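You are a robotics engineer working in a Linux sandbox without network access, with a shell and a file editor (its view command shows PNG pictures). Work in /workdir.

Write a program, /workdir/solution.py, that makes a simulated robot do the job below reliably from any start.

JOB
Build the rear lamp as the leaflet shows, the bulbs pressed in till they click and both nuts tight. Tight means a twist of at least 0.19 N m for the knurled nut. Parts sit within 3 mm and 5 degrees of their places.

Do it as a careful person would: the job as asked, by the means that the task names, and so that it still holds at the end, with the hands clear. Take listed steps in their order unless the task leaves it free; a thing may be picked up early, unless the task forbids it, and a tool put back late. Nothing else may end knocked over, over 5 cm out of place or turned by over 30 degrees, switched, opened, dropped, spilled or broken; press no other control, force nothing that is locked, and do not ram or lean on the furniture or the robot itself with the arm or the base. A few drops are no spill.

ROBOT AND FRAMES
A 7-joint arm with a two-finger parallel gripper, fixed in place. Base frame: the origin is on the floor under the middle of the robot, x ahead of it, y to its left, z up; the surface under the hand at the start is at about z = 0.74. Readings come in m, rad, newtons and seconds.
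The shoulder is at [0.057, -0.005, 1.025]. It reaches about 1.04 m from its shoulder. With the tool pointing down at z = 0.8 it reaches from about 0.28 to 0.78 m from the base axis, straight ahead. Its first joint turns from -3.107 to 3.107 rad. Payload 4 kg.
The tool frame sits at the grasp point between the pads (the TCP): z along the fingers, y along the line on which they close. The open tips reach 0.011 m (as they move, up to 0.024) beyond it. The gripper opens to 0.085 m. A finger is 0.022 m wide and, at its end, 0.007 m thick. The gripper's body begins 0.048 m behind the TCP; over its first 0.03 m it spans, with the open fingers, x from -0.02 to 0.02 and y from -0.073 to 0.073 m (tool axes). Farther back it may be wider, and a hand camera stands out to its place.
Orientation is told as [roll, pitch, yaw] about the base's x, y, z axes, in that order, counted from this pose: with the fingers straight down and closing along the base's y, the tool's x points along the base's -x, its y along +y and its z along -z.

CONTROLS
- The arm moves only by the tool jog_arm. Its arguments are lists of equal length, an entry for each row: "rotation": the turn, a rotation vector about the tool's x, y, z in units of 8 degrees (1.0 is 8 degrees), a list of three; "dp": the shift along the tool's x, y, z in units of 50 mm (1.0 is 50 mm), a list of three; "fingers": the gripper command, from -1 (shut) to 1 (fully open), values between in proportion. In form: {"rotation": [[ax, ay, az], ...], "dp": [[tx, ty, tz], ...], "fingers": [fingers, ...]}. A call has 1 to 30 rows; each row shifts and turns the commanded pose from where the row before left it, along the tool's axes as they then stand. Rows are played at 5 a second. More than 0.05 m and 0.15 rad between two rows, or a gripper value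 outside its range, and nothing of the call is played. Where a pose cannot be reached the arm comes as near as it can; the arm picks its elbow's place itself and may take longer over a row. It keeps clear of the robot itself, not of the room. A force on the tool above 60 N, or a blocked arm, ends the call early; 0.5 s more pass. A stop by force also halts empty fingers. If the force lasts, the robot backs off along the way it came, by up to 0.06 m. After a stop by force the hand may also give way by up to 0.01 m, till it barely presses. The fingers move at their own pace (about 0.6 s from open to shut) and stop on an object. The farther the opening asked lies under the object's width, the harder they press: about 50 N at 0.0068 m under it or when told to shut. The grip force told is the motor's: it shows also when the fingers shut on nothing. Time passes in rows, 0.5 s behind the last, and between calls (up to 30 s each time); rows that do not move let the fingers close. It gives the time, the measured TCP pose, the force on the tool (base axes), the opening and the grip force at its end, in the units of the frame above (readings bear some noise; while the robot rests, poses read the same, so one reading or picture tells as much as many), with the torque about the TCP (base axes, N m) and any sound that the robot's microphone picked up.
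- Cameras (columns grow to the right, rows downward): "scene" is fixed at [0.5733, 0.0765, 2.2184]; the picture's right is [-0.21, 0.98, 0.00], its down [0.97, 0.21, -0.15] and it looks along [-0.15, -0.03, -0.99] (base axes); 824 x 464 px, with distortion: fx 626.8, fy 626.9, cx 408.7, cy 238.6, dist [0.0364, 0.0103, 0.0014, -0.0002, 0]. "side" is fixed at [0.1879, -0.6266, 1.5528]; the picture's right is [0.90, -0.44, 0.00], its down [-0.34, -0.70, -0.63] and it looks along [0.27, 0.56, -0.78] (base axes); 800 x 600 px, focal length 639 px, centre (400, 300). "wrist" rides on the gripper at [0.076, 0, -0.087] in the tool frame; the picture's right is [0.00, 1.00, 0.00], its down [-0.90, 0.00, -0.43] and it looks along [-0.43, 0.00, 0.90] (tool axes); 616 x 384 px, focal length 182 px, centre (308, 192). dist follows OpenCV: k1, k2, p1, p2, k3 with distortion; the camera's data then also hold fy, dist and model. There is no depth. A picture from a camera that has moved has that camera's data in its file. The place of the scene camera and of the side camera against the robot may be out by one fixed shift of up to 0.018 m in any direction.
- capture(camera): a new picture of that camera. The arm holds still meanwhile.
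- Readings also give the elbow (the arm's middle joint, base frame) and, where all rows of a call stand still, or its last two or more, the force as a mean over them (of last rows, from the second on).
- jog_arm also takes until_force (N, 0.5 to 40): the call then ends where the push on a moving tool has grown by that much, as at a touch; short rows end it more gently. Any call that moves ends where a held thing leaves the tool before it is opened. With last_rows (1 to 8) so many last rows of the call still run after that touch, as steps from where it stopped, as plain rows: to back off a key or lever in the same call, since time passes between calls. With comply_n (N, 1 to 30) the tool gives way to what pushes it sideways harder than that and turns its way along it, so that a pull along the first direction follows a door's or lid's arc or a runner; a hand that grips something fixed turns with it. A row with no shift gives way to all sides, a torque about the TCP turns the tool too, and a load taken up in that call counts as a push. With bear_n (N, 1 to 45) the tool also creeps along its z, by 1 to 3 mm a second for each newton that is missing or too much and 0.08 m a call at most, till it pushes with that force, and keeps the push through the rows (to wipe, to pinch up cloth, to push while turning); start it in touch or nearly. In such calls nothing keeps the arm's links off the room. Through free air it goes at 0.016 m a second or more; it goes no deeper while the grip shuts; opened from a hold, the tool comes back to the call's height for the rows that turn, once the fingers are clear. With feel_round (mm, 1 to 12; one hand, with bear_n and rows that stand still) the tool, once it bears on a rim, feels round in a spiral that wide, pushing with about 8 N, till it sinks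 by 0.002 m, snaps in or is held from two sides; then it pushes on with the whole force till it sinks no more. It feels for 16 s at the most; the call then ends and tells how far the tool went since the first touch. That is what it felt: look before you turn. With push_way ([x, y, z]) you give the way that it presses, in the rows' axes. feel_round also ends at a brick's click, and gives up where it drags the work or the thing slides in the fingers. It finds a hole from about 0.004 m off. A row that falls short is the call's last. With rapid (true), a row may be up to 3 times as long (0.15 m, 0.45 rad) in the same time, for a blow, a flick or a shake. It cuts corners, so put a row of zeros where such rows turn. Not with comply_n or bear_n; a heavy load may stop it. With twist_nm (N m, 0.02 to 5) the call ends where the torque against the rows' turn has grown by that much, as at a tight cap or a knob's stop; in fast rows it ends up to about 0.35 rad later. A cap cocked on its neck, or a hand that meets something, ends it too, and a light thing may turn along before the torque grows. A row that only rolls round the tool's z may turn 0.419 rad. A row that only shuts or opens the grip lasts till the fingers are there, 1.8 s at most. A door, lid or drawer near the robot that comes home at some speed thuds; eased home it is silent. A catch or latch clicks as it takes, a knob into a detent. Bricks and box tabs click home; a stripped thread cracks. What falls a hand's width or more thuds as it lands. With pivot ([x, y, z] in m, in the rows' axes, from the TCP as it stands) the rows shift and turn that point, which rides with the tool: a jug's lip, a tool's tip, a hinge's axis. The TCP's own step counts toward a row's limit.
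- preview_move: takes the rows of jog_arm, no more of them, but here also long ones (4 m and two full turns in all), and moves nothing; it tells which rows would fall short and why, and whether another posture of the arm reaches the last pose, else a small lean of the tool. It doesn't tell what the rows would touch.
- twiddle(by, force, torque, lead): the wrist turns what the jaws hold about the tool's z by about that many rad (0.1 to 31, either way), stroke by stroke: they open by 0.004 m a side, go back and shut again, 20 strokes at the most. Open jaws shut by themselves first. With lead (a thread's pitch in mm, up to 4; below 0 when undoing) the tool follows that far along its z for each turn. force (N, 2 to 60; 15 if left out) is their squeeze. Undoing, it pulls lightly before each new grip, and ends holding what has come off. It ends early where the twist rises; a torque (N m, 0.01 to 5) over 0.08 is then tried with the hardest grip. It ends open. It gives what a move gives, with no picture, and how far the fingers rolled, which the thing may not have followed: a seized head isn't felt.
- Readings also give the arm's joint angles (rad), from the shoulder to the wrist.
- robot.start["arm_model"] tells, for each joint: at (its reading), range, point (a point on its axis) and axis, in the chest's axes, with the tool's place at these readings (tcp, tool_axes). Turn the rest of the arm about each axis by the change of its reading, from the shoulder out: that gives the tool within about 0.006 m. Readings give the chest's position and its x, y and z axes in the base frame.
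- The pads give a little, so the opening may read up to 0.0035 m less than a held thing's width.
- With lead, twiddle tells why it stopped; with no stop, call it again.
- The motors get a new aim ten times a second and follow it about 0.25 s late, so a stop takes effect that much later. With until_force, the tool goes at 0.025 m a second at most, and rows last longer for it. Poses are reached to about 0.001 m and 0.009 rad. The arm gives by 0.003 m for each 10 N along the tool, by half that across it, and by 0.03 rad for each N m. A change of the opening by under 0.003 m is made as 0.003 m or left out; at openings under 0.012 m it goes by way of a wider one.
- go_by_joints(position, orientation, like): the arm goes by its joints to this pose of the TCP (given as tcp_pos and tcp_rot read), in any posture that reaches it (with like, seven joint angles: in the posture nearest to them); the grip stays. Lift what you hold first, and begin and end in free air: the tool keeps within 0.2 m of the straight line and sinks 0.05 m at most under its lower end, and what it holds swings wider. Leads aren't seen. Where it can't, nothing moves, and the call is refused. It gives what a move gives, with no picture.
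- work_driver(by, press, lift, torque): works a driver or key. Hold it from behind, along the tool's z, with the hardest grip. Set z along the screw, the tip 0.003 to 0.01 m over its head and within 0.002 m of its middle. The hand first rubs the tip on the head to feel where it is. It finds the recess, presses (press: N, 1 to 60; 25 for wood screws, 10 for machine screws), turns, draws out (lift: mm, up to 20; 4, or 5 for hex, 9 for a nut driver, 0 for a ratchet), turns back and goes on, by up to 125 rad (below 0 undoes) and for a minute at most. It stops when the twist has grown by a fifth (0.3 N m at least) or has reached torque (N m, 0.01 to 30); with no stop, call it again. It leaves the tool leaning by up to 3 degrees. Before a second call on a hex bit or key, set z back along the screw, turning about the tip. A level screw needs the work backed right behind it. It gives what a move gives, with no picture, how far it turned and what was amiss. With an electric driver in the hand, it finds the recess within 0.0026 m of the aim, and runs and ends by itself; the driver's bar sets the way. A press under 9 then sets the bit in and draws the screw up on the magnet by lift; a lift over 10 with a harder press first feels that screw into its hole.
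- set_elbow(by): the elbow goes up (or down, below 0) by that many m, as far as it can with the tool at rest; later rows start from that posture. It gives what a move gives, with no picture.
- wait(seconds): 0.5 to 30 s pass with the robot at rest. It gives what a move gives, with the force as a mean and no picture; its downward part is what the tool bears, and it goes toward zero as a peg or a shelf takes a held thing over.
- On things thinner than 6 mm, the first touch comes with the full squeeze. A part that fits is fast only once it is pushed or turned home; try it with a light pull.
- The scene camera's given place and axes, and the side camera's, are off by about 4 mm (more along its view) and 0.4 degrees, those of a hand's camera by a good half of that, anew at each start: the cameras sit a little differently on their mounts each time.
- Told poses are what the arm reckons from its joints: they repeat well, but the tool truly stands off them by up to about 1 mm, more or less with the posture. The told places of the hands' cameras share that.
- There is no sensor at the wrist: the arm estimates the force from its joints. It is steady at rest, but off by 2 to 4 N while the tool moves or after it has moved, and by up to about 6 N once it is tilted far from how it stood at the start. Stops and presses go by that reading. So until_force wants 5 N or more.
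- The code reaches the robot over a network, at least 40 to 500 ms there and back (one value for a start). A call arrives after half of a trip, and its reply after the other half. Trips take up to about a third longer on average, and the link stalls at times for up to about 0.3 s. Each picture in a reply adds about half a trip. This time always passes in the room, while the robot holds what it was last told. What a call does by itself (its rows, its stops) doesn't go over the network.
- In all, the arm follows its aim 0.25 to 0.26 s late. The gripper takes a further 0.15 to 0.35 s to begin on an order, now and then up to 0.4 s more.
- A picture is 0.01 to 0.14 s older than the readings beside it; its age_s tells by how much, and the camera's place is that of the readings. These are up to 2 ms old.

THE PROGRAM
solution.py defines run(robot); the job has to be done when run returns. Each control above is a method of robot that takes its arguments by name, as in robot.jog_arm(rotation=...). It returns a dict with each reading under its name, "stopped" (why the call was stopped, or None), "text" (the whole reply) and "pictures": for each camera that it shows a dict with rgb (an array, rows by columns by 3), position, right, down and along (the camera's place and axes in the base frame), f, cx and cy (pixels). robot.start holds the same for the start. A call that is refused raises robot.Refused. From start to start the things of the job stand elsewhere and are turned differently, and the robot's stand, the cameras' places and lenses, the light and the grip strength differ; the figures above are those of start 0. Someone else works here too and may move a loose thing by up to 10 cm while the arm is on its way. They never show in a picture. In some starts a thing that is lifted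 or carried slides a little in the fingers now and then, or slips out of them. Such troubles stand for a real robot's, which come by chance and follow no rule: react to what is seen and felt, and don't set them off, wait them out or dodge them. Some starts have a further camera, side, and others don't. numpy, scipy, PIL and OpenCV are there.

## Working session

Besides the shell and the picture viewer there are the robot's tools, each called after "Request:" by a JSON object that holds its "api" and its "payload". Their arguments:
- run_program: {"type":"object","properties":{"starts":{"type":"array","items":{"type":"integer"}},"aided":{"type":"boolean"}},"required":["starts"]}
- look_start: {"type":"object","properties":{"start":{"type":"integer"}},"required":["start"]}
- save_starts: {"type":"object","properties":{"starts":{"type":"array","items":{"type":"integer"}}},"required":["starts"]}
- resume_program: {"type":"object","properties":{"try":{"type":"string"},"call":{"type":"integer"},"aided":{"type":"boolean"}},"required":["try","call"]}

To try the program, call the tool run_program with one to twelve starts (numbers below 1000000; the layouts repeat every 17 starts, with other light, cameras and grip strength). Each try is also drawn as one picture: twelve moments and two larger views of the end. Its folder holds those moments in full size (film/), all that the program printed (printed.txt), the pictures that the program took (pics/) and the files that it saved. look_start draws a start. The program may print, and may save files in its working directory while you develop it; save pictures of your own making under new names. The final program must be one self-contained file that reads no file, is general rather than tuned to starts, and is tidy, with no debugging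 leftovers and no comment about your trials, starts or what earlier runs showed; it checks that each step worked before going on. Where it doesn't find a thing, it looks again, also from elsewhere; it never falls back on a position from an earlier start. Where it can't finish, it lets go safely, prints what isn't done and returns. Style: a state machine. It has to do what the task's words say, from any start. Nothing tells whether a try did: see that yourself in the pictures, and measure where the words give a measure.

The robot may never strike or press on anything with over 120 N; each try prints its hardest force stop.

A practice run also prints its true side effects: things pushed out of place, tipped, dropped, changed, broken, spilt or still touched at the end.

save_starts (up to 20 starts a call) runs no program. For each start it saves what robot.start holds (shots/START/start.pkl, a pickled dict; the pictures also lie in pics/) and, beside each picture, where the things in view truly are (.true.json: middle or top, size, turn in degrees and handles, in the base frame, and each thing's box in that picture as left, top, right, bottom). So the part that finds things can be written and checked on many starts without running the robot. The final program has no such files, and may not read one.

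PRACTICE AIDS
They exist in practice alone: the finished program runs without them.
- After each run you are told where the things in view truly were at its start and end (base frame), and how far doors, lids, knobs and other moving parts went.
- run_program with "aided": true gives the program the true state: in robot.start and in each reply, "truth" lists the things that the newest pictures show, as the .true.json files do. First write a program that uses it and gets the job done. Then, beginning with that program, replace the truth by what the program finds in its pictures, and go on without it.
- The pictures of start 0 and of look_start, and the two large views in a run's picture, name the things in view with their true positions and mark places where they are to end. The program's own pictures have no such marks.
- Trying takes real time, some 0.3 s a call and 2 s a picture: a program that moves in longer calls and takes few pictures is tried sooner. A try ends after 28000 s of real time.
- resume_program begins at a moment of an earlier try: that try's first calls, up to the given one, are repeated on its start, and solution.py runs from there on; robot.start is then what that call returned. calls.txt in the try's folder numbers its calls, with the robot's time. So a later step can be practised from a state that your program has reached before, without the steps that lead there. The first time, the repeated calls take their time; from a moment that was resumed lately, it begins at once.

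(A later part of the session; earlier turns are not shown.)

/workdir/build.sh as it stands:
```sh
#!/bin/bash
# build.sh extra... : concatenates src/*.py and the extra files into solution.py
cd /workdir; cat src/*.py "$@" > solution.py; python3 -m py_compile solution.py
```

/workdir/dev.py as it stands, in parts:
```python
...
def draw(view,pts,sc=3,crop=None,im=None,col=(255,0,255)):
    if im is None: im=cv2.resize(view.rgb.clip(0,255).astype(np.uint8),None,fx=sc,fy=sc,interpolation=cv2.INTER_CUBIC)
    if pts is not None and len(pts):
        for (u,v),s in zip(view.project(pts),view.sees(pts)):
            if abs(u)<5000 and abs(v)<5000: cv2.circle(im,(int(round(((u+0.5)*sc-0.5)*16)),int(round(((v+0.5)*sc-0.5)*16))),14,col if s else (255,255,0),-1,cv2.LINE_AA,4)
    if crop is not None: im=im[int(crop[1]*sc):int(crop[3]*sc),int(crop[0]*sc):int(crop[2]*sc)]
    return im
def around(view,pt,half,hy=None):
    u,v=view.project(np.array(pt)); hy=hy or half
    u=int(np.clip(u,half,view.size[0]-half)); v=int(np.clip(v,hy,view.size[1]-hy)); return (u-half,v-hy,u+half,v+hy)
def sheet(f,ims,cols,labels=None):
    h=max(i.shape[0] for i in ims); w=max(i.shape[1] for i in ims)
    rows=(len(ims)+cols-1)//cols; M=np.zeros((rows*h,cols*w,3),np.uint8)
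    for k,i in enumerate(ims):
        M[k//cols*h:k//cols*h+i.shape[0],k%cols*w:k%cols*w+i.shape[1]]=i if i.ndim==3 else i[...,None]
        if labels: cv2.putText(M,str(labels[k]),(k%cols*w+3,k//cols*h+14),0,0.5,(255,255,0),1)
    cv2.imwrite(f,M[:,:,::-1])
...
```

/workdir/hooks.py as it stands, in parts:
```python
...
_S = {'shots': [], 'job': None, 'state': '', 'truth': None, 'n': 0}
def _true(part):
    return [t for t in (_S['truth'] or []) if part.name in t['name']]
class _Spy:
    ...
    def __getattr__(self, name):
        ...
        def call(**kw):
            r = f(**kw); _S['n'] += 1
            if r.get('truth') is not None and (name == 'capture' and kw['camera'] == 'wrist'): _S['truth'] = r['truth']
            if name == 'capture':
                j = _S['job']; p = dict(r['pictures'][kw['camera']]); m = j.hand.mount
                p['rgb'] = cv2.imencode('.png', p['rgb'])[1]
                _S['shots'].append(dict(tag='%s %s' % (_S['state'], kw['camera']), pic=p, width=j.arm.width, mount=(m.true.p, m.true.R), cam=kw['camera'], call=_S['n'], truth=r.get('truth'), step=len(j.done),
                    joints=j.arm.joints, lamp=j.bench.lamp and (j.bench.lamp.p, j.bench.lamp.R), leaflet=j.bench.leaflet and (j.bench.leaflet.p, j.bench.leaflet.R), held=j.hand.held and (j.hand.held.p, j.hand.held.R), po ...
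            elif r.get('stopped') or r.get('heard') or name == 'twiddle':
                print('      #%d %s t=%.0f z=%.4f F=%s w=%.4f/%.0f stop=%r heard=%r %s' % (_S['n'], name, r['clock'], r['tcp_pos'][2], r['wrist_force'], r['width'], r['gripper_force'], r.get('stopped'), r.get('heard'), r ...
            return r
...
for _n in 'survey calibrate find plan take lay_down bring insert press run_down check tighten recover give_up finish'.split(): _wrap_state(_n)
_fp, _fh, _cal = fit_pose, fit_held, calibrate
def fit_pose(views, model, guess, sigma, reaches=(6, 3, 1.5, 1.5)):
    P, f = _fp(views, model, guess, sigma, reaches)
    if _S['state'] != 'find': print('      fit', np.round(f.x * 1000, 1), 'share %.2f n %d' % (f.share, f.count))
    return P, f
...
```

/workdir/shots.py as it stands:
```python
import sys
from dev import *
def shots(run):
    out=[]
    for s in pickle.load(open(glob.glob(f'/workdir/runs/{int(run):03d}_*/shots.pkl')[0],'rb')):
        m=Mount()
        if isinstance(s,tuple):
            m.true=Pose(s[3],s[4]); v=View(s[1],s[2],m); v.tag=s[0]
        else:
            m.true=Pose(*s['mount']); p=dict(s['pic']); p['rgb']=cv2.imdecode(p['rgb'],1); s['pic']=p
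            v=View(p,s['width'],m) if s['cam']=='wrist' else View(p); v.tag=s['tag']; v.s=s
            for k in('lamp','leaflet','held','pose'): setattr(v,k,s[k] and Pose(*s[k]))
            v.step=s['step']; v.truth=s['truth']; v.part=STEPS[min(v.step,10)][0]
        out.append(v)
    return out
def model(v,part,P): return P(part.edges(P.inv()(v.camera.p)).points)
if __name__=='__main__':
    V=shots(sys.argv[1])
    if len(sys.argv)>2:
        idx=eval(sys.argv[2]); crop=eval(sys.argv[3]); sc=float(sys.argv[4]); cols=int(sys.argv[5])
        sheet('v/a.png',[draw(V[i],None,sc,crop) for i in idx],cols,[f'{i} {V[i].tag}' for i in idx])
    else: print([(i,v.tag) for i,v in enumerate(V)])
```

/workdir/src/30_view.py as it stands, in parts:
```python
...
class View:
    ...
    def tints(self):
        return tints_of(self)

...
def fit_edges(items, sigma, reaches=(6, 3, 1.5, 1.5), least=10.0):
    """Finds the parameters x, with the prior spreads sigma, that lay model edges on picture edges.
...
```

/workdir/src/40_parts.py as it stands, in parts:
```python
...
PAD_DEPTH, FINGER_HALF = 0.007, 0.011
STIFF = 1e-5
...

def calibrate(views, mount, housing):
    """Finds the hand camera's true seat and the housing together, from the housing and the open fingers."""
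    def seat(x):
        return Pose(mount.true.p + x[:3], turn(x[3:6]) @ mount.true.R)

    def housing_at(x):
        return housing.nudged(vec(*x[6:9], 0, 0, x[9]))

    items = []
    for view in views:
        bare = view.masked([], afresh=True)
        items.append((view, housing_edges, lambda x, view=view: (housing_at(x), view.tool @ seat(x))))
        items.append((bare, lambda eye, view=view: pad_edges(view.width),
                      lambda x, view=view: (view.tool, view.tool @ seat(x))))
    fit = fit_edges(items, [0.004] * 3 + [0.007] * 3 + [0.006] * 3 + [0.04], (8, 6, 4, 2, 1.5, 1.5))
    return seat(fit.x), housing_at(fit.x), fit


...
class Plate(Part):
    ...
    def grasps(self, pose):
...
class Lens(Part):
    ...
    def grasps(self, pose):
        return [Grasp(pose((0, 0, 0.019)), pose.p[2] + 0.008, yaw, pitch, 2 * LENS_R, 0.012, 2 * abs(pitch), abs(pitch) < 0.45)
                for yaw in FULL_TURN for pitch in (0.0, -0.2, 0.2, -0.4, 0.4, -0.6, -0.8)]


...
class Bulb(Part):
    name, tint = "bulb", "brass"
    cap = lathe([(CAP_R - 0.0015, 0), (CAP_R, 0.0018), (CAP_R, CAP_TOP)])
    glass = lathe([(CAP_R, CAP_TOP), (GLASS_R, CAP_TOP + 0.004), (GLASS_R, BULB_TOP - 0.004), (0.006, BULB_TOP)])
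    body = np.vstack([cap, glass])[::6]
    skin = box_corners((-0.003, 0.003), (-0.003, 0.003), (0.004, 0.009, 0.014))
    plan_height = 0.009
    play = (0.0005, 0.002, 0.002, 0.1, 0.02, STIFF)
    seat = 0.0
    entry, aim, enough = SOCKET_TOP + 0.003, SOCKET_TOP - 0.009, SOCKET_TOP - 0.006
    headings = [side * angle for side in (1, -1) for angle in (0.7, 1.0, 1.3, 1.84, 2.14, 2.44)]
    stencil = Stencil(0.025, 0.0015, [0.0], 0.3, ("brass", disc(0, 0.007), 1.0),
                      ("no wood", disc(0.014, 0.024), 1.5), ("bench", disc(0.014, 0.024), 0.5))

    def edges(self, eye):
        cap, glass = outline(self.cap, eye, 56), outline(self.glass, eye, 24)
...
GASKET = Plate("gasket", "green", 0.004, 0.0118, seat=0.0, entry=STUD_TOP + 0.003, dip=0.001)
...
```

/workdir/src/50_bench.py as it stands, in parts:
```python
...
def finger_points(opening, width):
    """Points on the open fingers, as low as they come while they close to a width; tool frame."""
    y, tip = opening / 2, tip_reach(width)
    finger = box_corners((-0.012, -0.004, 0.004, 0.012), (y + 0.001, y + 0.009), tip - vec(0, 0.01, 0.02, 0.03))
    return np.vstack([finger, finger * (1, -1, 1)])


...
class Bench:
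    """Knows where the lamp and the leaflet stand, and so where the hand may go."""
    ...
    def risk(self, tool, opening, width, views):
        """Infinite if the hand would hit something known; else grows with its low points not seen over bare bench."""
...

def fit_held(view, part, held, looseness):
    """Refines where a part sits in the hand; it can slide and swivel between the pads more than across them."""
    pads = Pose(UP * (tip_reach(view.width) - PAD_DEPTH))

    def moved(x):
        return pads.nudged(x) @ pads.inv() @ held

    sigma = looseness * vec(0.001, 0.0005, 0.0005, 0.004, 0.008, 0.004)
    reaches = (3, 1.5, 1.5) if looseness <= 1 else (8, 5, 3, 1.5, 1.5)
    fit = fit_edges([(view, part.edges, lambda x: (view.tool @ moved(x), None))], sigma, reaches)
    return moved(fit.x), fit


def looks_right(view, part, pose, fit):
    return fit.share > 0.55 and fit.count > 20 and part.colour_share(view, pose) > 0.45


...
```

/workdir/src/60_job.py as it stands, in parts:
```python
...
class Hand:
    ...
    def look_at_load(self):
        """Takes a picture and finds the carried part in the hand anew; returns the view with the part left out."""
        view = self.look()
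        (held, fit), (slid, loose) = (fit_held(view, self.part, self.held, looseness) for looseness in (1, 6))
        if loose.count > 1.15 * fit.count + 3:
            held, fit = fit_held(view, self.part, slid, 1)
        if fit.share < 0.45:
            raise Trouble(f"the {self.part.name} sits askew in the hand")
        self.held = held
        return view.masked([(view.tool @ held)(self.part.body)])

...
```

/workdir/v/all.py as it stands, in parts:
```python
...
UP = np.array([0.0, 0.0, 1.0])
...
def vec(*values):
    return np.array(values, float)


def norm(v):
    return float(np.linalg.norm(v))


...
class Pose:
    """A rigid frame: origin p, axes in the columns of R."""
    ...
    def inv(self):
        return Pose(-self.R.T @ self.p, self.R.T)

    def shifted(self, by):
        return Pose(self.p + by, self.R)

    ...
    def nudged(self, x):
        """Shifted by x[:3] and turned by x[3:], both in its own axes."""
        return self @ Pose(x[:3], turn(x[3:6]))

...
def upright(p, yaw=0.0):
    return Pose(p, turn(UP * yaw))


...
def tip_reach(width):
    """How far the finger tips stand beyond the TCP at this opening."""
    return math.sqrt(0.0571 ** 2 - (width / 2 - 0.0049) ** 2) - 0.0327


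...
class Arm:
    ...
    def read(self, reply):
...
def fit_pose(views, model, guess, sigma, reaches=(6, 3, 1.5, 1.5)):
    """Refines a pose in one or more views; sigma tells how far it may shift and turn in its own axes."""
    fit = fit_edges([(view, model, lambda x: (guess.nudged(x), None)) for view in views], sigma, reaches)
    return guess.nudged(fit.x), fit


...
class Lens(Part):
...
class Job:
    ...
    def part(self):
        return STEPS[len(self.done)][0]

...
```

```bash
cd /workdir; cut -c1-220 runs/015_start0/printed.txt | head -230
```

```text
[survey] step 0 call 0 shot 0 t=0 p=[0.452 0.084 1.109] q=[-0.6  0.4 -1.2  1.4  0.4  1.6  2.5]
    lamp [0.4839 0.0401 0.772 ] 1.5708 leaflet [ 0.7189 -0.0599  0.74  ] 0.21 mount [0. 0. 0.] [0. 0. 0.] {'scene': array([0., 0., 0.]), 'side': array([0., 0., 0.])}
[calibrate] step 0 call 13 shot 6 t=21 p=[0.128 0.394 1.12 ] q=[ 1.4 -0.1  0.   1.9 -0.   0.9  0. ]
      cal [-0.4 -2.1 -4.9 -1.   0.9 -5.6  1.2  1.7 -1.1  2.3] share 0.95 n 791
    lamp [0.4902 0.0493 0.7709] 1.5731 leaflet [ 0.7302 -0.0501  0.74  ] 0.21 mount [-0.4352 -2.0605 -4.9334] [-0.9572  0.8849 -5.5635] {'scene': array([0.008, 0.012, 0.   ]), 'side': array([0.012, 0.012, 0.   ])}
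[find] step 0 call 25 shot 10 t=62 p=[ 0.493 -0.01   0.858] q=[ 0.2  0.5  0.3  1.8 -0.2  0.8  1.8]
    found gasket [0.5001 0.255  0.756 ] tilt 0.00 [([0.5, 0.255, 0.756], 0)]
[plan] step 0 call 30 shot 13 t=75 p=[0.454 0.229 0.865] q=[ 0.9  0.6  0.6  1.8 -0.4  0.9  0.4]
    grasp 28 cost 0.80 risk 1.33 ease 1.00 pitch 0.20 w 0.058 rest None cpu 0.2
[take] step 0 call 30 shot 13 t=75 p=[0.454 0.229 0.865] q=[ 0.9  0.6  0.6  1.8 -0.4  0.9  0.4]
      fit [ 0.1 -0.4  0.2  0.5  0.   0.7] share 0.93 n 104
      fit [ 0.1 -0.1 -0.1 -0.1  1.1 -0.9] share 0.90 n 81
[bring] step 0 call 43 shot 15 t=94 p=[0.563 0.253 0.804] q=[ 0.7  1.   0.6  1.1 -0.6  1.3 -0.1]
      held 1 [ 0.   0.6  0.1  0.2 -0.4  4.1] share 0.94 n 68
      held 6 [-0.   0.5  0.2 -4.6 -1.4  8.4] share 0.94 n 67
      fit [ 0.5 -0.1  0.   0.  -0.  -0.5] share 0.98 n 79
      held 1 [-0.5 -0.   0.2  0.1  1.2  1.2] share 0.89 n 63
      held 6 [-0.7 -0.1  0.6 -1.9  3.3  3.8] share 0.82 n 59
    lined up [  0.3545   0.235   39.5448 125.3544   0.0929  39.5138]
[insert] step 0 call 54 shot 17 t=110 p=[0.49  0.112 0.83 ] q=[ 0.6  0.7  0.4  1.8 -0.   0.8  1.3]
      #56 jog_arm t=117 z=0.7935 F=[0.3, 0.2, 0.9] w=0.0581/49 stop="stopped in row 11: the force on the tool changed by as much as was asked; the commanded pose now lies on the row's line, as far along as the tool got" 
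[check] step 0 call 58 shot 17 t=120 p=[0.49  0.113 0.854] q=[ 0.6  0.6  0.3  1.7 -0.   0.9  1.3]
      fit [ 0.5 -0.1 -0.  -0.   0.  -0.1] share 0.98 n 193
      fit [ 0.   0.1  0.3  3.1 -9.  -0.1] share 0.85 n 127
gasket: [0.  0.1 0.3]
    true [[0.7, 0.2, 3.1, 0]]
[find] step 1 call 60 shot 18 t=121 p=[0.49  0.113 0.853] q=[ 0.6  0.6  0.3  1.7 -0.   0.9  1.3]
    found reflector [0.4991 0.3604 0.7622] tilt 0.00 [([0.499, 0.361, 0.762], 0)]
[plan] step 1 call 66 shot 21 t=132 p=[0.459 0.33  0.863] q=[ 1.   0.7  0.5  1.5 -0.4  1.   0.3]
    grasp 0 cost 0.00 risk 0.00 ease 1.00 pitch 0.00 w 0.058 rest None cpu 0.5
[take] step 1 call 66 shot 21 t=132 p=[0.459 0.33  0.863] q=[ 1.   0.7  0.5  1.5 -0.4  1.   0.3]
      fit [ 0.  -0.2 -0.1 -1.6 -0.   0. ] share 0.96 n 108
      fit [ 0.2  0.  -0.1 -1.5  0.2  0.6] share 0.85 n 85
[bring] step 1 call 79 shot 23 t=152 p=[0.53  0.366 0.802] q=[ 0.9  1.   0.6  1.3 -0.5  1.1 -0.2]
      held 1 [ 0.8 -0.1  0.1  0.6  1.9 -1.1] share 0.84 n 72
      held 6 [ 0.7 -0.1  0.3  9.2  4.4 -1.3] share 0.82 n 71
      fit [ 0.4 -0.3  0.2 -0.  -0.  -0. ] share 0.83 n 121
      held 1 [ 0.   0.  -0.   0.4  0.6 -0. ] share 0.94 n 81
      held 6 [-0.  -0.  -0.   6.4  0.6  0.7] share 0.91 n 79
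    lined up [  0.3566  -0.1881  39.0728 125.3561  -0.4846  38.8942]
[insert] step 1 call 90 shot 25 t=167 p=[0.49  0.081 0.828] q=[ 0.3  0.6  0.2  1.8 -0.2  0.7  1.6]
      #92 jog_arm t=173 z=0.7945 F=[0.0, -0.5, 1.4] w=0.0581/50 stop="stopped in row 10: the force on the tool changed by as much as was asked; the commanded pose now lies on the row's line, as far along as the tool got"
[check] step 1 call 94 shot 25 t=176 p=[0.489 0.081 0.855] q=[ 0.3  0.5  0.2  1.8 -0.2  0.8  1.5]
      fit [ 0.2 -0.1  0.1  0.   0.  -0.7] share 0.55 n 138
      fit [-0.7 -0.2  0.5 -3.9 -4.5 -1.1] share 0.92 n 133
reflector: [-0.7 -0.2  0.5]
    true [[-0.3, 0.2, 13.1, 0]]
[find] step 2 call 96 shot 26 t=177 p=[0.489 0.08  0.855] q=[ 0.3  0.5  0.2  1.8 -0.2  0.8  1.5]
    found bulb [ 0.3137 -0.0463  0.7485] tilt 1.49 [([0.613, 0.122, 0.749], 85), ([0.313, -0.045, 0.749], 85), ([0.412, -0.112, 0.749], 85)]
[plan] step 2 call 102 shot 29 t=186 p=[ 0.322 -0.044  0.912] q=[ 0.4  0.4  0.8  2.  -0.2  1.1  0.3]
    grasp 10 cost 0.40 risk 0.00 ease 0.72 pitch 0.40 w 0.018 rest [ 0.4125 -0.2362  0.7469] cpu 1.1
[take] step 2 call 104 shot 31 t=186 p=[ 0.322 -0.044  0.912] q=[ 0.4  0.4  0.8  2.  -0.2  1.1  0.3]
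      fit [ 0.   0.8 -0.1 56.8  3.1  0. ] share 0.85 n 58
      fit [-0.1  0.5 -0.6 38.9  0.5 -0. ] share 0.73 n 48
[lay_down] step 2 call 116 shot 33 t=206 p=[ 0.316 -0.045  0.798] q=[ 0.4  0.7  0.6  2.1 -0.2  0.8  0.6]
      #118 jog_arm t=212 z=0.7692 F=[-0.1, 1.8, 0.6] w=0.0180/19 stop="stopped in row 10: the force on the tool changed by as much as was asked; the commanded pose now lies on the row's line, as far along as the tool got
[find] step 2 call 120 shot 33 t=215 p=[ 0.402 -0.249  0.83 ] q=[-0.   0.7  0.5  1.8  0.1  0.8  1.3]
    found bulb [ 0.4002 -0.2521  0.7485] tilt 1.48 [([0.613, 0.122, 0.749], 85), ([0.4, -0.252, 0.749], 85), ([0.412, -0.112, 0.749], 85)]
[plan] step 2 call 124 shot 34 t=222 p=[ 0.366 -0.205  0.863] q=[-0.   0.5  0.8  2.1 -0.5  0.8  0.5]
    grasp 0 cost 0.00 risk 0.00 ease 0.64 pitch 0.79 w 0.018 rest None cpu 0.1
[take] step 2 call 124 shot 34 t=222 p=[ 0.366 -0.205  0.863] q=[-0.   0.5  0.8  2.1 -0.5  0.8  0.5]
      fit [  0.   -0.1   0.7 -11.7   0.    0. ] share 0.90 n 63
      fit [-0.   0.4  0.2 21.6 -1.5 -0. ] share 0.91 n 63
[bring] step 2 call 137 shot 36 t=244 p=[ 0.387 -0.269  0.798] q=[-1.1  0.9  0.   1.7 -0.8  1.1  2.6]
      held 1 [ 1.8 -0.3  0.3  0.4  0.8 -0.2] share 0.89 n 40
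      held 6 [ 1.7 -0.2  1.2  5.4 -6.3 -4.3] share 0.98 n 44
      fit [-0.8 -0.5  0.1  0.  -0.   1.2] share 0.76 n 167
      held 1 [ 0.3  0.   0.1  0.1  0.4 -0.1] share 0.91 n 42
      held 6 [ 1.6  0.2 -1.6 -1.2 32.2  1.1] share 0.82 n 37
    lined up [61.106  -0.3352 16.5689 83.8206 19.2619 16.5453]
[insert] step 2 call 144 shot 38 t=257 p=[0.5   0.098 0.83 ] q=[ 0.1  1.   0.4  1.4 -0.7  1.6 -0.3]
[press] step 2 call 148 shot 38 t=264 p=[0.5   0.098 0.879] q=[ 0.2  0.9  0.5  1.4 -0.7  1.6 -0.4]
      #150 jog_arm t=273 z=0.8356 F=[0.2, 0.3, 1.7] w=0.0000/40 stop="stopped in row 13: the force on the tool changed by as much as was asked; the commanded pose now lies on the row's line, as far along as the tool got"
      #155 jog_arm t=280 z=0.8344 F=[-2.2, 0.3, 19.0] w=0.0000/40 stop=None heard='snap' 
[check] step 2 call 157 shot 38 t=283 p=[0.489 0.112 0.872] q=[ 0.5  0.5  0.4  1.8 -0.3  0.9  0.3]
      fit [-0.2 -0.   0.1  0.   0.  -0. ] share 0.79 n 220
      fit [ 0.2  0.3  1.3 -2.8  1.2 -0. ] share 0.76 n 52
bulb: [0.2 0.3 1.3]
    true [[72.4, -123.0, -21.9, 85], [62.7, 0.0, 20.1, 0], [-161.1, 78.6, -21.9, 85]]
[find] step 3 call 159 shot 39 t=284 p=[0.489 0.112 0.872] q=[ 0.5  0.5  0.4  1.8 -0.3  0.9  0.3]
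    found bulb [0.613  0.1217 0.7487] tilt 1.49 [([0.613, 0.122, 0.749], 85), ([0.49, 0.112, 0.791], 0), ([0.412, -0.112, 0.749], 85)]
[plan] step 3 call 165 shot 42 t=291 p=[0.553 0.112 0.863] q=[ 0.5  0.7  0.4  1.6 -0.3  1.   0.2]
    grasp 2 cost 0.00 risk 0.00 ease 1.00 pitch 0.00 w 0.018 rest [0.6477 0.2167 0.7471] cpu 0.4
[take] step 3 call 167 shot 44 t=291 p=[0.553 0.112 0.863] q=[ 0.5  0.7  0.4  1.6 -0.3  1.   0.2]
      fit [ 0.1 -0.2 -0.4  8.3 -0.  -0. ] share 0.90 n 63
      fit [ -0.1  -0.4   0.  -18.8  -3.5   0. ] share 0.93 n 63
[lay_down] step 3 call 178 shot 46 t=311 p=[0.615 0.118 0.797] q=[ 0.1  0.9 -0.1  1.4  0.1  0.9  1.9]
      #180 jog_arm t=317 z=0.7668 F=[0.5, 0.1, 1.4] w=0.0180/18 stop="stopped in row 10: the force on the tool changed by as much as was asked; the commanded pose now lies on the row's line, as far along as the tool got"
[find] step 3 call 182 shot 46 t=320 p=[0.638 0.196 0.826] q=[ 0.4  0.9  0.1  1.2 -0.1  1.1  0.9]
    found bulb [0.6436 0.1984 0.7485] tilt 1.48 [([0.641, 0.2, 0.749], 85), ([0.49, 0.112, 0.791], 0), ([0.412, -0.112, 0.749], 85)]
[plan] step 3 call 186 shot 47 t=326 p=[0.594 0.198 0.863] q=[ 0.5  0.8  0.3  1.3 -0.3  1.1  0.2]
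    grasp 1 cost 0.30 risk 0.00 ease 1.00 pitch 0.79 w 0.018 rest None cpu 0.1
[take] step 3 call 186 shot 47 t=326 p=[0.594 0.198 0.863] q=[ 0.5  0.8  0.3  1.3 -0.3  1.1  0.2]
      fit [ 0.   0.6  0.9 14.3  1.6 -0. ] share 0.62 n 43
      fit [  0.   -0.5  -0.5 -65.   -0.4   0. ] share 0.59 n 37
[bring] step 3 call 199 shot 49 t=347 p=[0.641 0.177 0.798] q=[-0.3  1.  -0.5  1.5 -0.6  0.7  2. ]
      held 1 [ 0.4 -0.3  0.   0.5  0.1 -0.2] share 0.61 n 25
      held 6 [  3.7  -0.4   2.7   5.8 -13.7  -4.6] share 1.00 n 48
      held 1 [-0.   0.   0.1  0.1 -0.5 -0.1] share 1.00 n 48
      fit [-1.1 -0.5  0.1  0.  -0.   0.6] share 0.77 n 173
      held 1 [ 0.3  0.1  0.  -0.1  0.9  0. ] share 0.86 n 42
      held 6 [ 0.3  0.2 -0.3 -0.2 23.7  0.2] share 0.80 n 40
    lined up [-1.2128 -0.4343 16.7811 21.5052 19.1588 16.7225]
[insert] step 3 call 209 shot 51 t=364 p=[0.501 0.036 0.833] q=[-0.   0.9  0.3  1.3 -0.6  1.5 -0.4]
[press] step 3 call 213 shot 51 t=371 p=[0.5   0.036 0.882] q=[-0.   0.9  0.3  1.3 -0.6  1.6 -0.4]
      #215 jog_arm t=380 z=0.8355 F=[0.2, 1.4, 1.5] w=0.0000/40 stop="stopped in row 13: the force on the tool changed by as much as was asked; the commanded pose now lies on the row's line, as far along as the tool got"
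      #222 jog_arm t=390 z=0.8341 F=[-3.6, -0.8, 26.8] w=0.0000/40 stop=None heard='snap' 
[check] step 3 call 224 shot 51 t=393 p=[0.489 0.05  0.872] q=[ 0.3  0.5  0.2  1.8 -0.2  0.8  0.1]
      fit [-0.5  0.3  0.1  0.   0.   0.1] share 0.70 n 168
      fit [-0.   0.3  1.3 -2.4 -2.9 -0. ] share 0.63 n 42
bulb: [-0.   0.3  1.3]
    true [[0.7, 0.2, 20.1, 0], [62.7, 0.0, 20.1, 0], [-161.1, 78.6, -21.9, 85]]
[find] step 4 call 226 shot 52 t=394 p=[0.489 0.05  0.872] q=[ 0.3  0.5  0.2  1.8 -0.2  0.8  0.1]
    found bulb [ 0.4136 -0.1134  0.7484] tilt 1.49 [([0.49, 0.05, 0.791], 0), ([0.49, 0.112, 0.791], 0), ([0.412, -0.112, 0.749], 85)]
[plan] step 4 call 232 shot 55 t=401 p=[ 0.393 -0.096  0.874] q=[-0.   0.5  0.4  1.8 -0.2  1.1  0.2]
    grasp 0 cost 0.00 risk 0.00 ease 0.33 pitch 0.79 w 0.018 rest None cpu 0.1
[take] step 4 call 232 shot 55 t=401 p=[ 0.393 -0.096  0.874] q=[-0.   0.5  0.4  1.8 -0.2  1.1  0.2]
      fit [  0.    0.2   0.4 -60.1   0.3  -0. ] share 0.67 n 47
      fit [ 0.1 -0.4  0.2 77.7  0.3  0. ] share 0.64 n 44
[bring] step 4 call 245 shot 57 t=423 p=[ 0.406 -0.133  0.798] q=[-1.1  0.9 -0.3  1.9 -0.5  0.9  2.5]
      held 1 [ 0.1 -0.3  0.   0.4  0.2 -0.2] share 0.37 n 16
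      held 6 [ 1.3 -2.1  0.3 11.   1.4 -8.3] share 0.76 n 37
      held 1 [ 0.  -0.   0.   0.3  0.1 -0.2] share 0.78 n 38
      fit [ 0.1 -0.1  0.1  0.   0.   0.6] share 0.82 n 120
      held 1 [ 0.2  0.2  0.  -0.2  0.1  0.1] share 0.59 n 29
      held 6 [ 2.7  0.4  0.3  0.8  1.1 -0.7] share 0.47 n 24
    lined up [-62.528    0.1512  17.5735 -85.2564  19.7318  17.7155]
[insert] step 4 call 256 shot 59 t=440 p=[ 0.502 -0.001  0.831] q=[0.4 1.  0.2 1.3 0.3 1.5 0.6]
[press] step 4 call 260 shot 59 t=447 p=[ 0.502 -0.001  0.878] q=[0.4 0.9 0.2 1.3 0.3 1.5 0.6]
      #262 jog_arm t=455 z=0.8358 F=[-0.2, -0.1, 1.5] w=0.0000/40 stop="stopped in row 13: the force on the tool changed by as much as was asked; the commanded pose now lies on the row's line, as far along as the tool go
      #270 jog_arm t=467 z=0.8344 F=[-8.0, -2.3, 32.4] w=0.0000/40 stop=None heard='snap' 
[check] step 4 call 272 shot 59 t=470 p=[ 0.49  -0.012  0.872] q=[ 0.2  0.5  0.3  1.8 -0.2  0.8  0.1]
      fit [-0.6  0.2  0.1  0.  -0.  -1.8] share 0.79 n 154
      fit [ 0.3 -0.1 -1.2  6.2  0.6  0. ] share 0.62 n 42
bulb: [ 0.3 -0.1 -1.2]
    true [[0.7, 0.2, 20.1, 0], [62.7, 0.0, 20.1, 0], [-61.3, 0.3, 20.1, 0]]
[find] step 5 call 274 shot 60 t=471 p=[ 0.49  -0.012  0.872] q=[ 0.2  0.5  0.3  1.8 -0.2  0.8  0.1]
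    found amber lens [ 0.3474 -0.1939  0.7538] tilt 0.00 [([0.347, -0.193, 0.756], 0)]
[plan] step 5 call 280 shot 63 t=479 p=[ 0.331 -0.181  0.874] q=[-0.3  0.5  0.4  1.9 -0.2  1.1  0.2]
    grasp 30 cost 0.40 risk 0.00 ease 1.00 pitch 0.20 w 0.046 rest None cpu 0.3
[take] step 5 call 280 shot 63 t=479 p=[ 0.331 -0.181  0.874] q=[-0.3  0.5  0.4  1.9 -0.2  1.1  0.2]
      fit [-0.5 -0.6  0.1  0.2  0.2 -0. ] share 0.86 n 66
      fit [ 0.3 -0.1 -0.   0.1  0.1 -0. ] share 0.79 n 61
[bring] step 5 call 293 shot 65 t=497 p=[ 0.349 -0.198  0.804] q=[-0.3  0.6  0.5  2.  -0.5  0.8  0.1]
      held 1 [-0.2 -0.1  0.1  0.1  2.3  0. ] share 0.63 n 32
      held 6 [ -3.6  -0.3   3.5   1.3 -19.9  -0.3] share 0.82 n 42
      held 1 [-0.1 -0.   0.2  0.1  0.9  0. ] share 0.90 n 46
      fit [ 0.  -0.3  0.  -0.  -0.  -0.6] share 0.76 n 48
      held 1 [-0.1 -0.   0.1  0.  -0.7 -0. ] share 0.86 n 44
      held 6 [-0.2 -0.   0.3 -0.4 -3.9  0. ] share 0.86 n 44
    lined up [62.6292 -0.5627 24.9735 77.715  25.3682 24.8916]
[insert] step 5 call 304 shot 67 t=515 p=[0.49  0.119 0.833] q=[ 0.3  0.6 -0.1  1.8  0.3  0.8  1. ]
      #305 jog_arm t=518 z=0.8257 F=[1.4, 0.4, 1.1] w=0.0460/19 stop="stopped in row 11: the force on the tool changed by as much as was asked; the commanded pose now lies on the row's line, as far along as the tool got"
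[bring] step 5 call 306 shot 67 t=519 p=[0.49  0.119 0.833] q=[ 0.3  0.6 -0.1  1.8  0.3  0.8  1. ]
      held 1 [-0.1  0.  -0.1  0.  -2.  -0. ] share 0.73 n 37
      held 6 [  0.2   0.1   0.3   1.7 -38.8  -0.5] share 0.88 n 45
      fit [ 0.1 -0.3  0.   0.  -0.  -0.5] share 0.77 n 47
      held 1 [-0.  -0.  -0.1  0.  -1.3 -0. ] share 0.76 n 39
      held 6 [ 3.2 -0.1 -3.1  0.7 -7.4 -0.7] share 0.82 n 41
    lined up [61.8057 -0.3546 24.0204 76.8914 25.5762 23.8914]
[insert] step 5 call 317 shot 69 t=533 p=[0.49  0.119 0.832] q=[ 0.3  0.6 -0.1  1.8  0.3  0.8  1. ]
      #319 jog_arm t=538 z=0.8217 F=[1.2, 0.5, 1.0] w=0.0460/19 stop="stopped in row 4: the force on the tool changed by as much as was asked; the commanded pose now lies on the row's line, as far along as the tool got" 
[check] step 5 call 321 shot 69 t=540 p=[0.491 0.119 0.882] q=[ 0.3  0.5 -0.1  1.7  0.3  1.   1. ]
      fit [ 0.1 -0.3  0.1 -0.   0.  -1.5] share 0.91 n 115
      fit [ 0.3  0.8  1.3 -0.7  4.9 -0.1] share 0.87 n 67
amber lens: [0.3 0.8 1.3]
    true [[61.7, 0.0, 31.1, 0]]
[find] step 6 call 323 shot 70 t=542 p=[0.49  0.12  0.881] q=[ 0.3  0.6 -0.1  1.7  0.3  1.   1. ]
    found red lens [ 0.3759 -0.3988  0.7535] tilt 0.00 [([0.375, -0.397, 0.756], 0)]
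[plan] step 6 call 330 shot 73 t=553 p=[ 0.343 -0.355  0.863] q=[-0.6  0.6  0.5  1.8 -0.3  0.9  0.3]
    grasp 0 cost 0.00 risk 0.00 ease 1.00 pitch 0.00 w 0.046 rest None cpu 0.3
[take] step 6 call 330 shot 73 t=553 p=[ 0.343 -0.355  0.863] q=[-0.6  0.6  0.5  1.8 -0.3  0.9  0.3]
      fit [-1.3  0.4 -0.1 -0.  -0.1  0. ] share 0.76 n 58
      fit [ 0.   0.1 -0.1  0.   0.2 -0. ] share 0.84 n 65
[bring] step 6 call 343 shot 75 t=574 p=[ 0.374 -0.398  0.803] q=[-0.4  0.9  1.   1.6 -0.9  1.1 -1.6]
      held 1 [-0.5 -0.2 -0.2  0.3 -1.5 -0. ] share 0.62 n 30
      held 6 [ -1.6   0.3   0.3  -0.4 -32.5  -0.3] share 0.86 n 43
      held 1 [-0.  -0.   0.  -0.  -0.7 -0. ] share 0.88 n 44
      fit [-0.6  0.4  0.1  0.   0.  -0.3] share 0.80 n 61
      held 1 [-0.2 -0.1  0.   0.2 -3.6  0. ] share 0.88 n 44
      held 6 [ 2.  -0.3 -1.9 -3.3 24.7 -0.1] share 0.77 n 37
    lined up [-0.7593  0.9925 23.5034 29.2404  0.8758 23.4338]
[insert] step 6 call 355 shot 77 t=592 p=[0.489 0.048 0.828] q=[ 0.6  0.7  0.7  1.9 -0.5  0.8 -1.2]
      #357 jog_arm t=596 z=0.8192 F=[0.3, 0.9, 1.9] w=0.0460/18 stop="stopped in row 4: the force on the tool changed by as much as was asked; the commanded pose now lies on the row's line, as far along as the tool got" 
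[check] step 6 call 359 shot 77 t=599 p=[0.49  0.048 0.88 ] q=[ 0.6  0.6  0.8  1.8 -0.4  0.9 -1.3]
      fit [-1.3  1.   0.1 -0.   0.  -1.3] share 0.68 n 77
      fit [  0.2  -0.2  -0.8   5.1 -17.7   0.1] share 0.92 n 70
red lens: [ 0.2 -0.2 -0.8]
    true [[-1.3, 0.2, 31.1, 0]]
[find] step 7 call 361 shot 78 t=600 p=[0.489 0.048 0.879] q=[ 0.6  0.6  0.8  1.8 -0.4  0.9 -1.3]
    found white lens [ 0.5776 -0.3607  0.7537] tilt 0.00 [([0.578, -0.36, 0.756], 0)]
[plan] step 7 call 367 shot 81 t=609 p=[ 0.531 -0.329  0.864] q=[-0.4  0.8  0.4  1.3 -0.3  1.1  0.2]
    grasp 0 cost 0.00 risk 0.00 ease 1.00 pitch 0.00 w 0.046 rest None cpu 0.3
[take] step 7 call 367 shot 81 t=609 p=[ 0.531 -0.329  0.864] q=[-0.4  0.8  0.4  1.3 -0.3  1.1  0.2]
      fit [-0.6  0.3  0.1  0.  -0.1  0. ] share 0.90 n 69
      fit [-0.4 -0.2  0.1  0.  -0.2 -0. ] share 0.96 n 74
[bring] step 7 call 380 shot 83 t=631 p=[ 0.577 -0.361  0.804] q=[-0.2  1.1  0.9  1.1 -0.8  1.3 -2.1]
      held 1 [-0.1  0.2 -0.4  0.1 -1.7 -0. ] share 0.69 n 34
      held 6 [ 0.5  0.2 -1.5  0.7 -9.8  0.2] share 0.96 n 45
      held 1 [ 0.  -0.  -0.   0.  -0.3  0. ] share 0.96 n 45
      fit [ 0.7  0.5  0.  -0.   0.  -0.7] share 0.95 n 36
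      held 1 [-0.1  0.   0.1  0.   1.5  0. ] share 0.92 n 44
      held 6 [-0.2  0.1  0.3  0.5  5.1  0.2] share 0.92 n 44
    lined up [-61.2473   0.8029  24.0285 -91.2457   1.092   23.9068]
[insert] step 7 call 392 shot 85 t=653 p=[ 0.49  -0.012  0.827] q=[-0.1  0.6 -0.2  1.9  0.1  0.7  1.5]
      #393 jog_arm t=656 z=0.8202 F=[-0.3, 0.0, 0.6] w=0.0455/18 stop="stopped in row 11: the force on the tool changed by as much as was asked; the commanded pose now lies on the row's line, as far along as the tool got
[check] step 7 call 395 shot 85 t=659 p=[ 0.49  -0.012  0.881] q=[-0.2  0.5 -0.2  1.8  0.1  0.9  1.5]
      fit [-0.4  0.   0.   0.   0.  -0.4] share 0.77 n 85
      fit [ 0.8  0.3  2.2 -2.  12.1  0. ] share 0.92 n 70
white lens: [0.8 0.3 2.2]
    true [[-61.3, 0.3, 31.1, 0]]
[find] step 8 call 397 shot 86 t=660 p=[ 0.49  -0.012  0.88 ] q=[-0.2  0.5 -0.2  1.8  0.1  0.9  1.5]
    found bezel [0.5036 0.4802 0.7567] tilt 0.00 [([0.503, 0.481, 0.757], 0)]
[plan] step 8 call 403 shot 89 t=673 p=[0.468 0.44  0.862] q=[ 0.8  0.8  0.   1.2 -0.   1.1  0. ]
    grasp 0 cost 0.00 risk 0.00 ease 1.00 pitch 0.00 w 0.058 rest None cpu 0.5
[take] step 8 call 403 shot 89 t=673 p=[0.468 0.44  0.862] q=[ 0.8  0.8  0.   1.2 -0.   1.1  0. ]
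      fit [-0.4 -0.2 -0.   0.9 -0.4  0.2] share 0.94 n 106
      fit [ 0.   0.1  0.1  0.8 -0.5 -0.6] share 0.87 n 90
[bring] step 8 call 413 shot 91 t=689 p=[0.534 0.48  0.803] q=[ 0.9  1.1  0.2  0.8 -0.2  1.3 -0.7]
      held 1 [ 0.5  0.4  0.1 -0.6  0.6  3.9] share 0.85 n 76
      held 6 [ 0.4  0.4  0.1 -4.3  1.5  5.4] share 0.85 n 76
      fit [ 0.5 -1.4  0.1 -0.  -0.  -1.7] share 0.82 n 42
      held 1 [-0.   0.   0.  -0.1  1.   0.5] share 0.90 n 80
      held 6 [-0.1  0.   0.  -0.8  1.7  0.8] share 0.90 n 80
    lined up [  0.7354  -1.2205  49.1345 125.7335  -1.8266  49.4475]
[insert] step 8 call 424 shot 93 t=704 p=[0.491 0.08  0.839] q=[ 0.   0.6 -0.2  1.8  0.2  0.8  1.2]
      #425 jog_arm t=706 z=0.8392 F=[0.5, 1.8, 1.4] w=0.0581/50 stop="stopped in row 5: the force on the tool changed by as much as was asked; the commanded pose now lies on the row's line, as far along as the tool got" 
[bring] step 8 call 426 shot 93 t=707 p=[0.492 0.081 0.839] q=[ 0.   0.6 -0.2  1.8  0.2  0.8  1.2]
      held 1 [ 0.1 -0.1  0.  -0.2  1.1  0.6] share 0.87 n 77
      held 6 [ 0.  -0.1  0.1 -2.5  2.3  1. ] share 0.87 n 77
```

```bash
cd /workdir; cat > t16.py <<'E'
from shots import *
V=shots(15); ims=[];lab=[]
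for i in (64,65,67,74,75,77,82,83,85):
    v=V[i]; t=min([t for t in v.truth if v.part.name in t['name']],key=lambda t:norm(vec(*t['centre'])-v.tool.p))
    P=upright(vec(*t['centre'])-UP*0.016)
    print(i,t['centre'],t['tilt'],(v.tool.inv()(t['centre'])*1000).round(1))
    Q,f=fit_pose([v],v.part.edges,P,Lens.play,(3,1.5,1.5)); print('   ',(f.x*1000).round(1),f.share,f.count)
    ims.append(draw(v,model(v,v.part,Q),4,around(v,P((0,0,0.016)),62,52))); lab.append(i)
sheet('v/a.png',ims,3,lab)
E
python3 t16.py
```

```text
64 [0.347, -0.193, 0.756] 0 [-1.  -1.8 17.5]
    [-0.1 -0.6 -0.1  0.2  0.1 -0. ] 0.4805194805194805 37
65 [0.491, 0.109, 0.846] 0 [-1.3  0.2 18.8]
    [ 0.8  0.1 -0.1 -0.  -0.   0. ] 0.5961538461538461 31
67 [0.49, 0.113, 0.85] 1 [-1.4  0.5 18.1]
    [ 0.  -0.6 -0.   0.  -0.  -0. ] 0.5882352941176471 30
74 [0.375, -0.397, 0.756] 0 [-0.6  2.  17.6]
    [-0.4 -1.3 -0.1  0.   0.2 -0. ] 0.8421052631578947 64
75 [0.49, 0.05, 0.847] 0 [-0.9 -0.3 16.8]
    [-0.4 -0.6  0.   0.2 -0.   0. ] 0.6 30
77 [0.49, 0.048, 0.802] 0 [-4.2 -1.2 76.9]
    [-0.1 -0.9 -0.   0.2 -0.  -0. ] 0.6883116883116883 53
82 [0.578, -0.36, 0.756] 0 [-2.3  1.7 18.3]
    [-1.2 -0.6  0.1  0.  -0.2 -0. ] 0.8961038961038961 69
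83 [0.491, -0.015, 0.845] 0 [-1.5 -0.5 18.2]
    [ 0.5  0.7  0.1 -0.1  0.   0. ] 0.6122448979591837 30
85 [0.49, -0.012, 0.802] 0 [-0.1 -0.1 78. ]
    [-0.1 -0.4  0.1 -0.1 -0.   0. ] 0.9090909090909091 70
```

View /workdir/v/a.png

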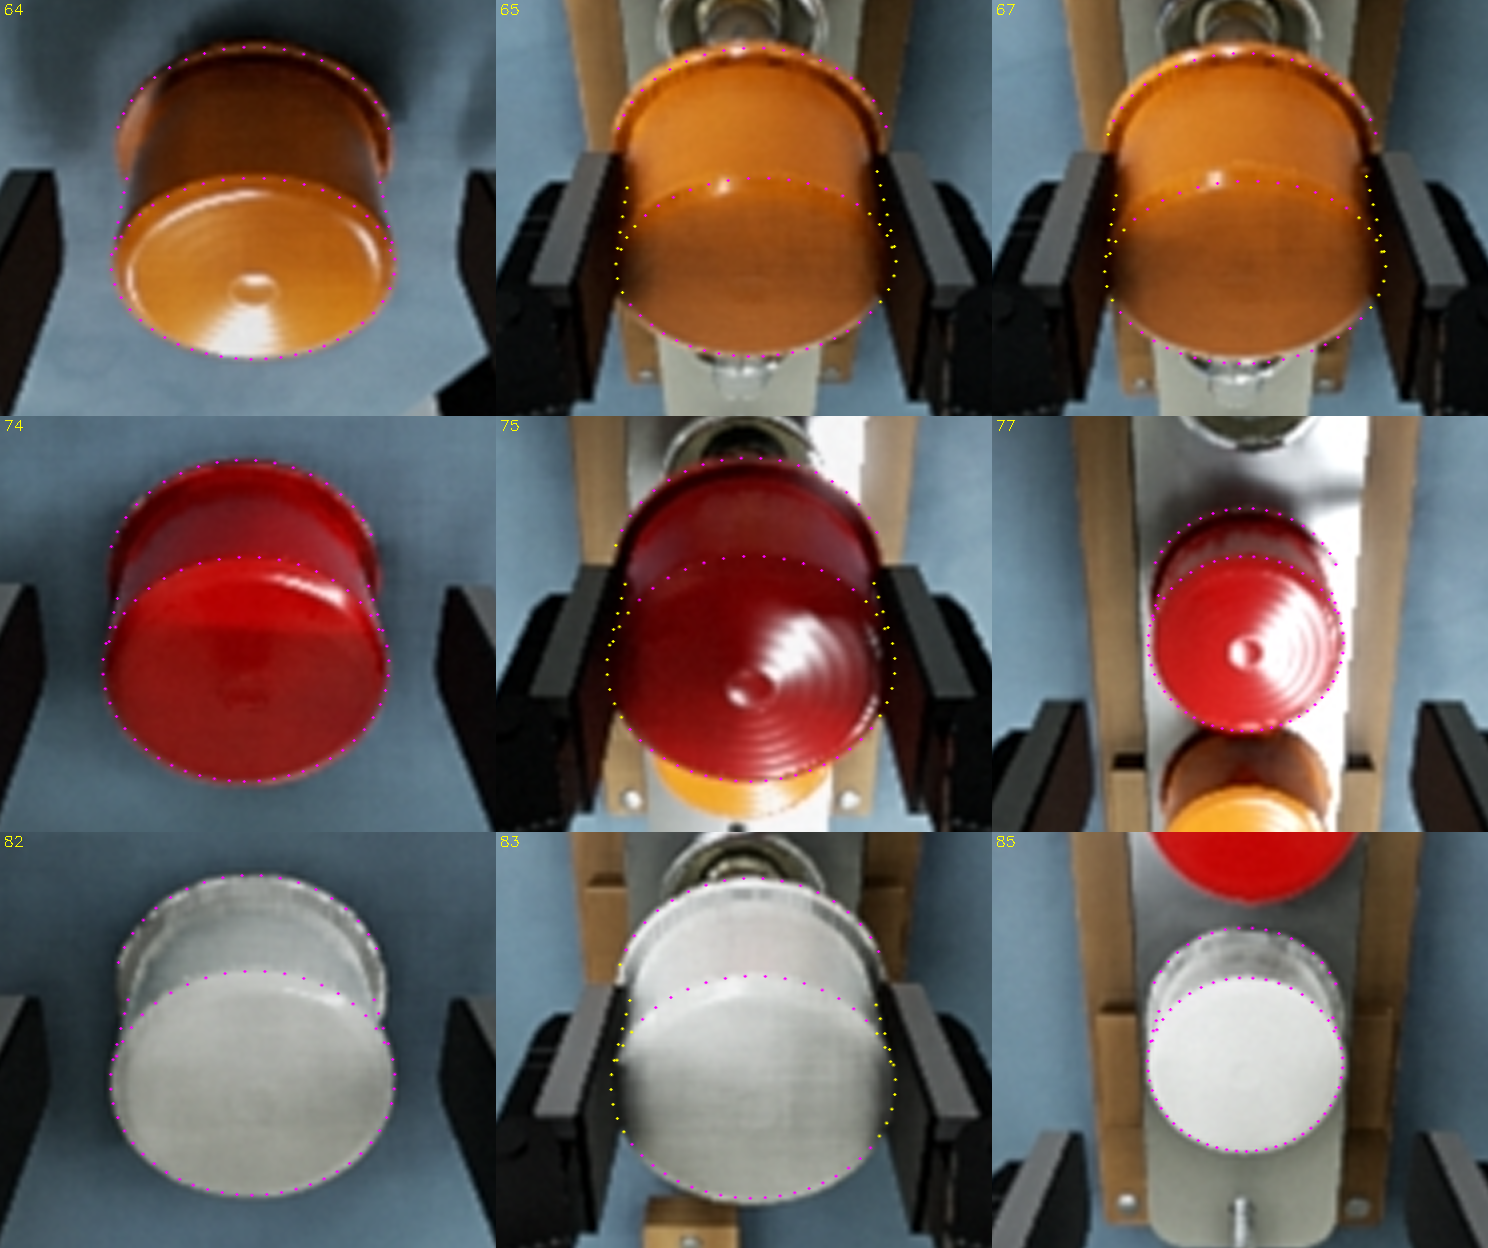

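```bash
cd /workdir; python3 - <<'E'
import re
def sub(f,a,b):
    s=open(f).read(); assert s.count(a)==1,(f,a,s.count(a)); open(f,'w').write(s.replace(a,b))
s=open('src/50_bench.py').read()
a=s.index('def fit_held'); b=s.index('def looks_right')
s=s[:a]+'''def fit_held(view, part, held):
    """Finds a part anew in the hand; it can shift and swivel between the pads more than across them."""
    pads = Pose(UP * (tip_reach(view.width) - PAD_DEPTH))
    fits = []
    for shift in (0.0, 0.003, -0.003):
        start = held.shifted(vec(shift, 0, 0))
        pose, fit = fit_pose([view], part.edges, view.tool @ start, part.play, (3, 1.5, 1.5))
        fits.append((fit.count - 1000 * abs(shift), view.tool.inv() @ pose, fit))

    def slid(x):
        return pads.nudged(x) @ pads.inv() @ held

    fit = fit_edges([(view, part.edges, lambda x: (view.tool @ slid(x), None))],
                    (0.004, 0.001, 0.004, 0.01, 0.08, 0.02), (8, 5, 3, 1.5, 1.5))
    fits.append((0.65 * fit.count, slid(fit.x), fit))
    LOG(view, part, held, fits)
    return max(fits, key=lambda entry: entry[0])[1:]


'''+s[b:]
open('src/50_bench.py','w').write(s)
sub('src/60_job.py','''        (held, fit), (slid, loose) = (fit_held(view, self.part, self.held, looseness) for looseness in (1, 6))
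        if loose.count > 1.15 * fit.count + 3:
            held, fit = fit_held(view, self.part, slid, 1)
        if fit.share < 0.45:''','''        held, fit = fit_held(view, self.part, self.held)
        if fit.share < 0.4:''')
sub('src/40_parts.py','[0.004] * 3 + [0.007] * 3 + [0.006] * 3 + [0.04]','[0.004] * 3 + [0.007] * 3 + [0.006, 0.006, 0.0002, 0.04]')
sub('src/40_parts.py','play = (0.0005, 0.002, 0.002, 0.1, 0.02, STIFF)','play = (0.0005, 0.002, 0.003, 0.1, 0.02, STIFF)')
h=open('hooks.py').read()
a=h.index('def fit_held'); b=h.index('def calibrate')
h=h[:a]+'''def LOG(view, part, held, fits):
    c = vec(0, 0, (part.body[:, 2].max() + part.body[:, 2].min()) / 2)
    T = _true(part); tt = min(T, key=lambda t: norm(vec(*t['centre']) - view.tool.p)) if T else None
    print('      held was', (held(c) * 1000).round(1), ' | '.join('%s %d t%.0f' % (((h(c) - held(c)) * 1000).round(1), f.count, math.degrees((view.tool @ h).tilt)) for _, h, f in fits), 'pick', int(np.argmax([f[0] for f in fits])), 'share %.2f' % max(fits, key=lambda e: e[0])[2].share,
          'TRUE', tt and ((view.tool.inv()(tt['centre']) - held(c)) * 1000).round(1), tt and tt['tilt'])
'''+h[b:]
h=h.replace("_fp, _fh, _cal = fit_pose, fit_held, calibrate","_fp, _cal = fit_pose, calibrate").replace("if _S['state'] != 'find': print('      fit'","if _S['state'] != 'find' and len(reaches) != 3 or model.__name__ != 'edges' or not hasattr(model, '__self__'): print('      fit'")
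h=h.replace("r.get('stopped'), r.get('heard')","(r.get('stopped') or '').replace('the force on the tool changed by as much as was asked', 'touch')[:22 if 'as was asked' in (r.get('stopped') or '') else 300], r.get('heard')")
open('hooks.py','w').write(h)
E
./build.sh hooks.py; cat > t17.py <<'E'
from shots import *
V=shots(15); v=V[12]
print(v.tag)
P=V[13].pose; B=Bench(); B.lamp=v.lamp; B.leaflet=v.leaflet
G=GASKET.grasps(P)
R=sorted((g.cost+B.risk(g.tool,g.opening,g.width,[v]),i,g.cost) for i,g in enumerate(G)); print(R[:6],[r for r in R if r[1]==0])
g=G[0]; pts=np.vstack([g.tool(finger_points(g.opening,g.width))])
im=draw(v,pts,3); t=(v.tints['bench']*255).astype(np.uint8); t=cv2.resize(np.dstack([t]*3),None,fx=3,fy=3)
sheet('v/a.png',[im[200:900,300:1500],draw(v,pts,3,im=t)[200:900,300:1500]],1)
E
python3 t17.py
```

```text
find wrist
[(1.0, 132, 1.0), (1.3, 49, 1.3), (1.3, 133, 1.3), (1.4, 134, 1.4), (1.4, 136, 1.4), (1.5791769422614643, 48, 1.0)] [(inf, 0, 0.0)]
```

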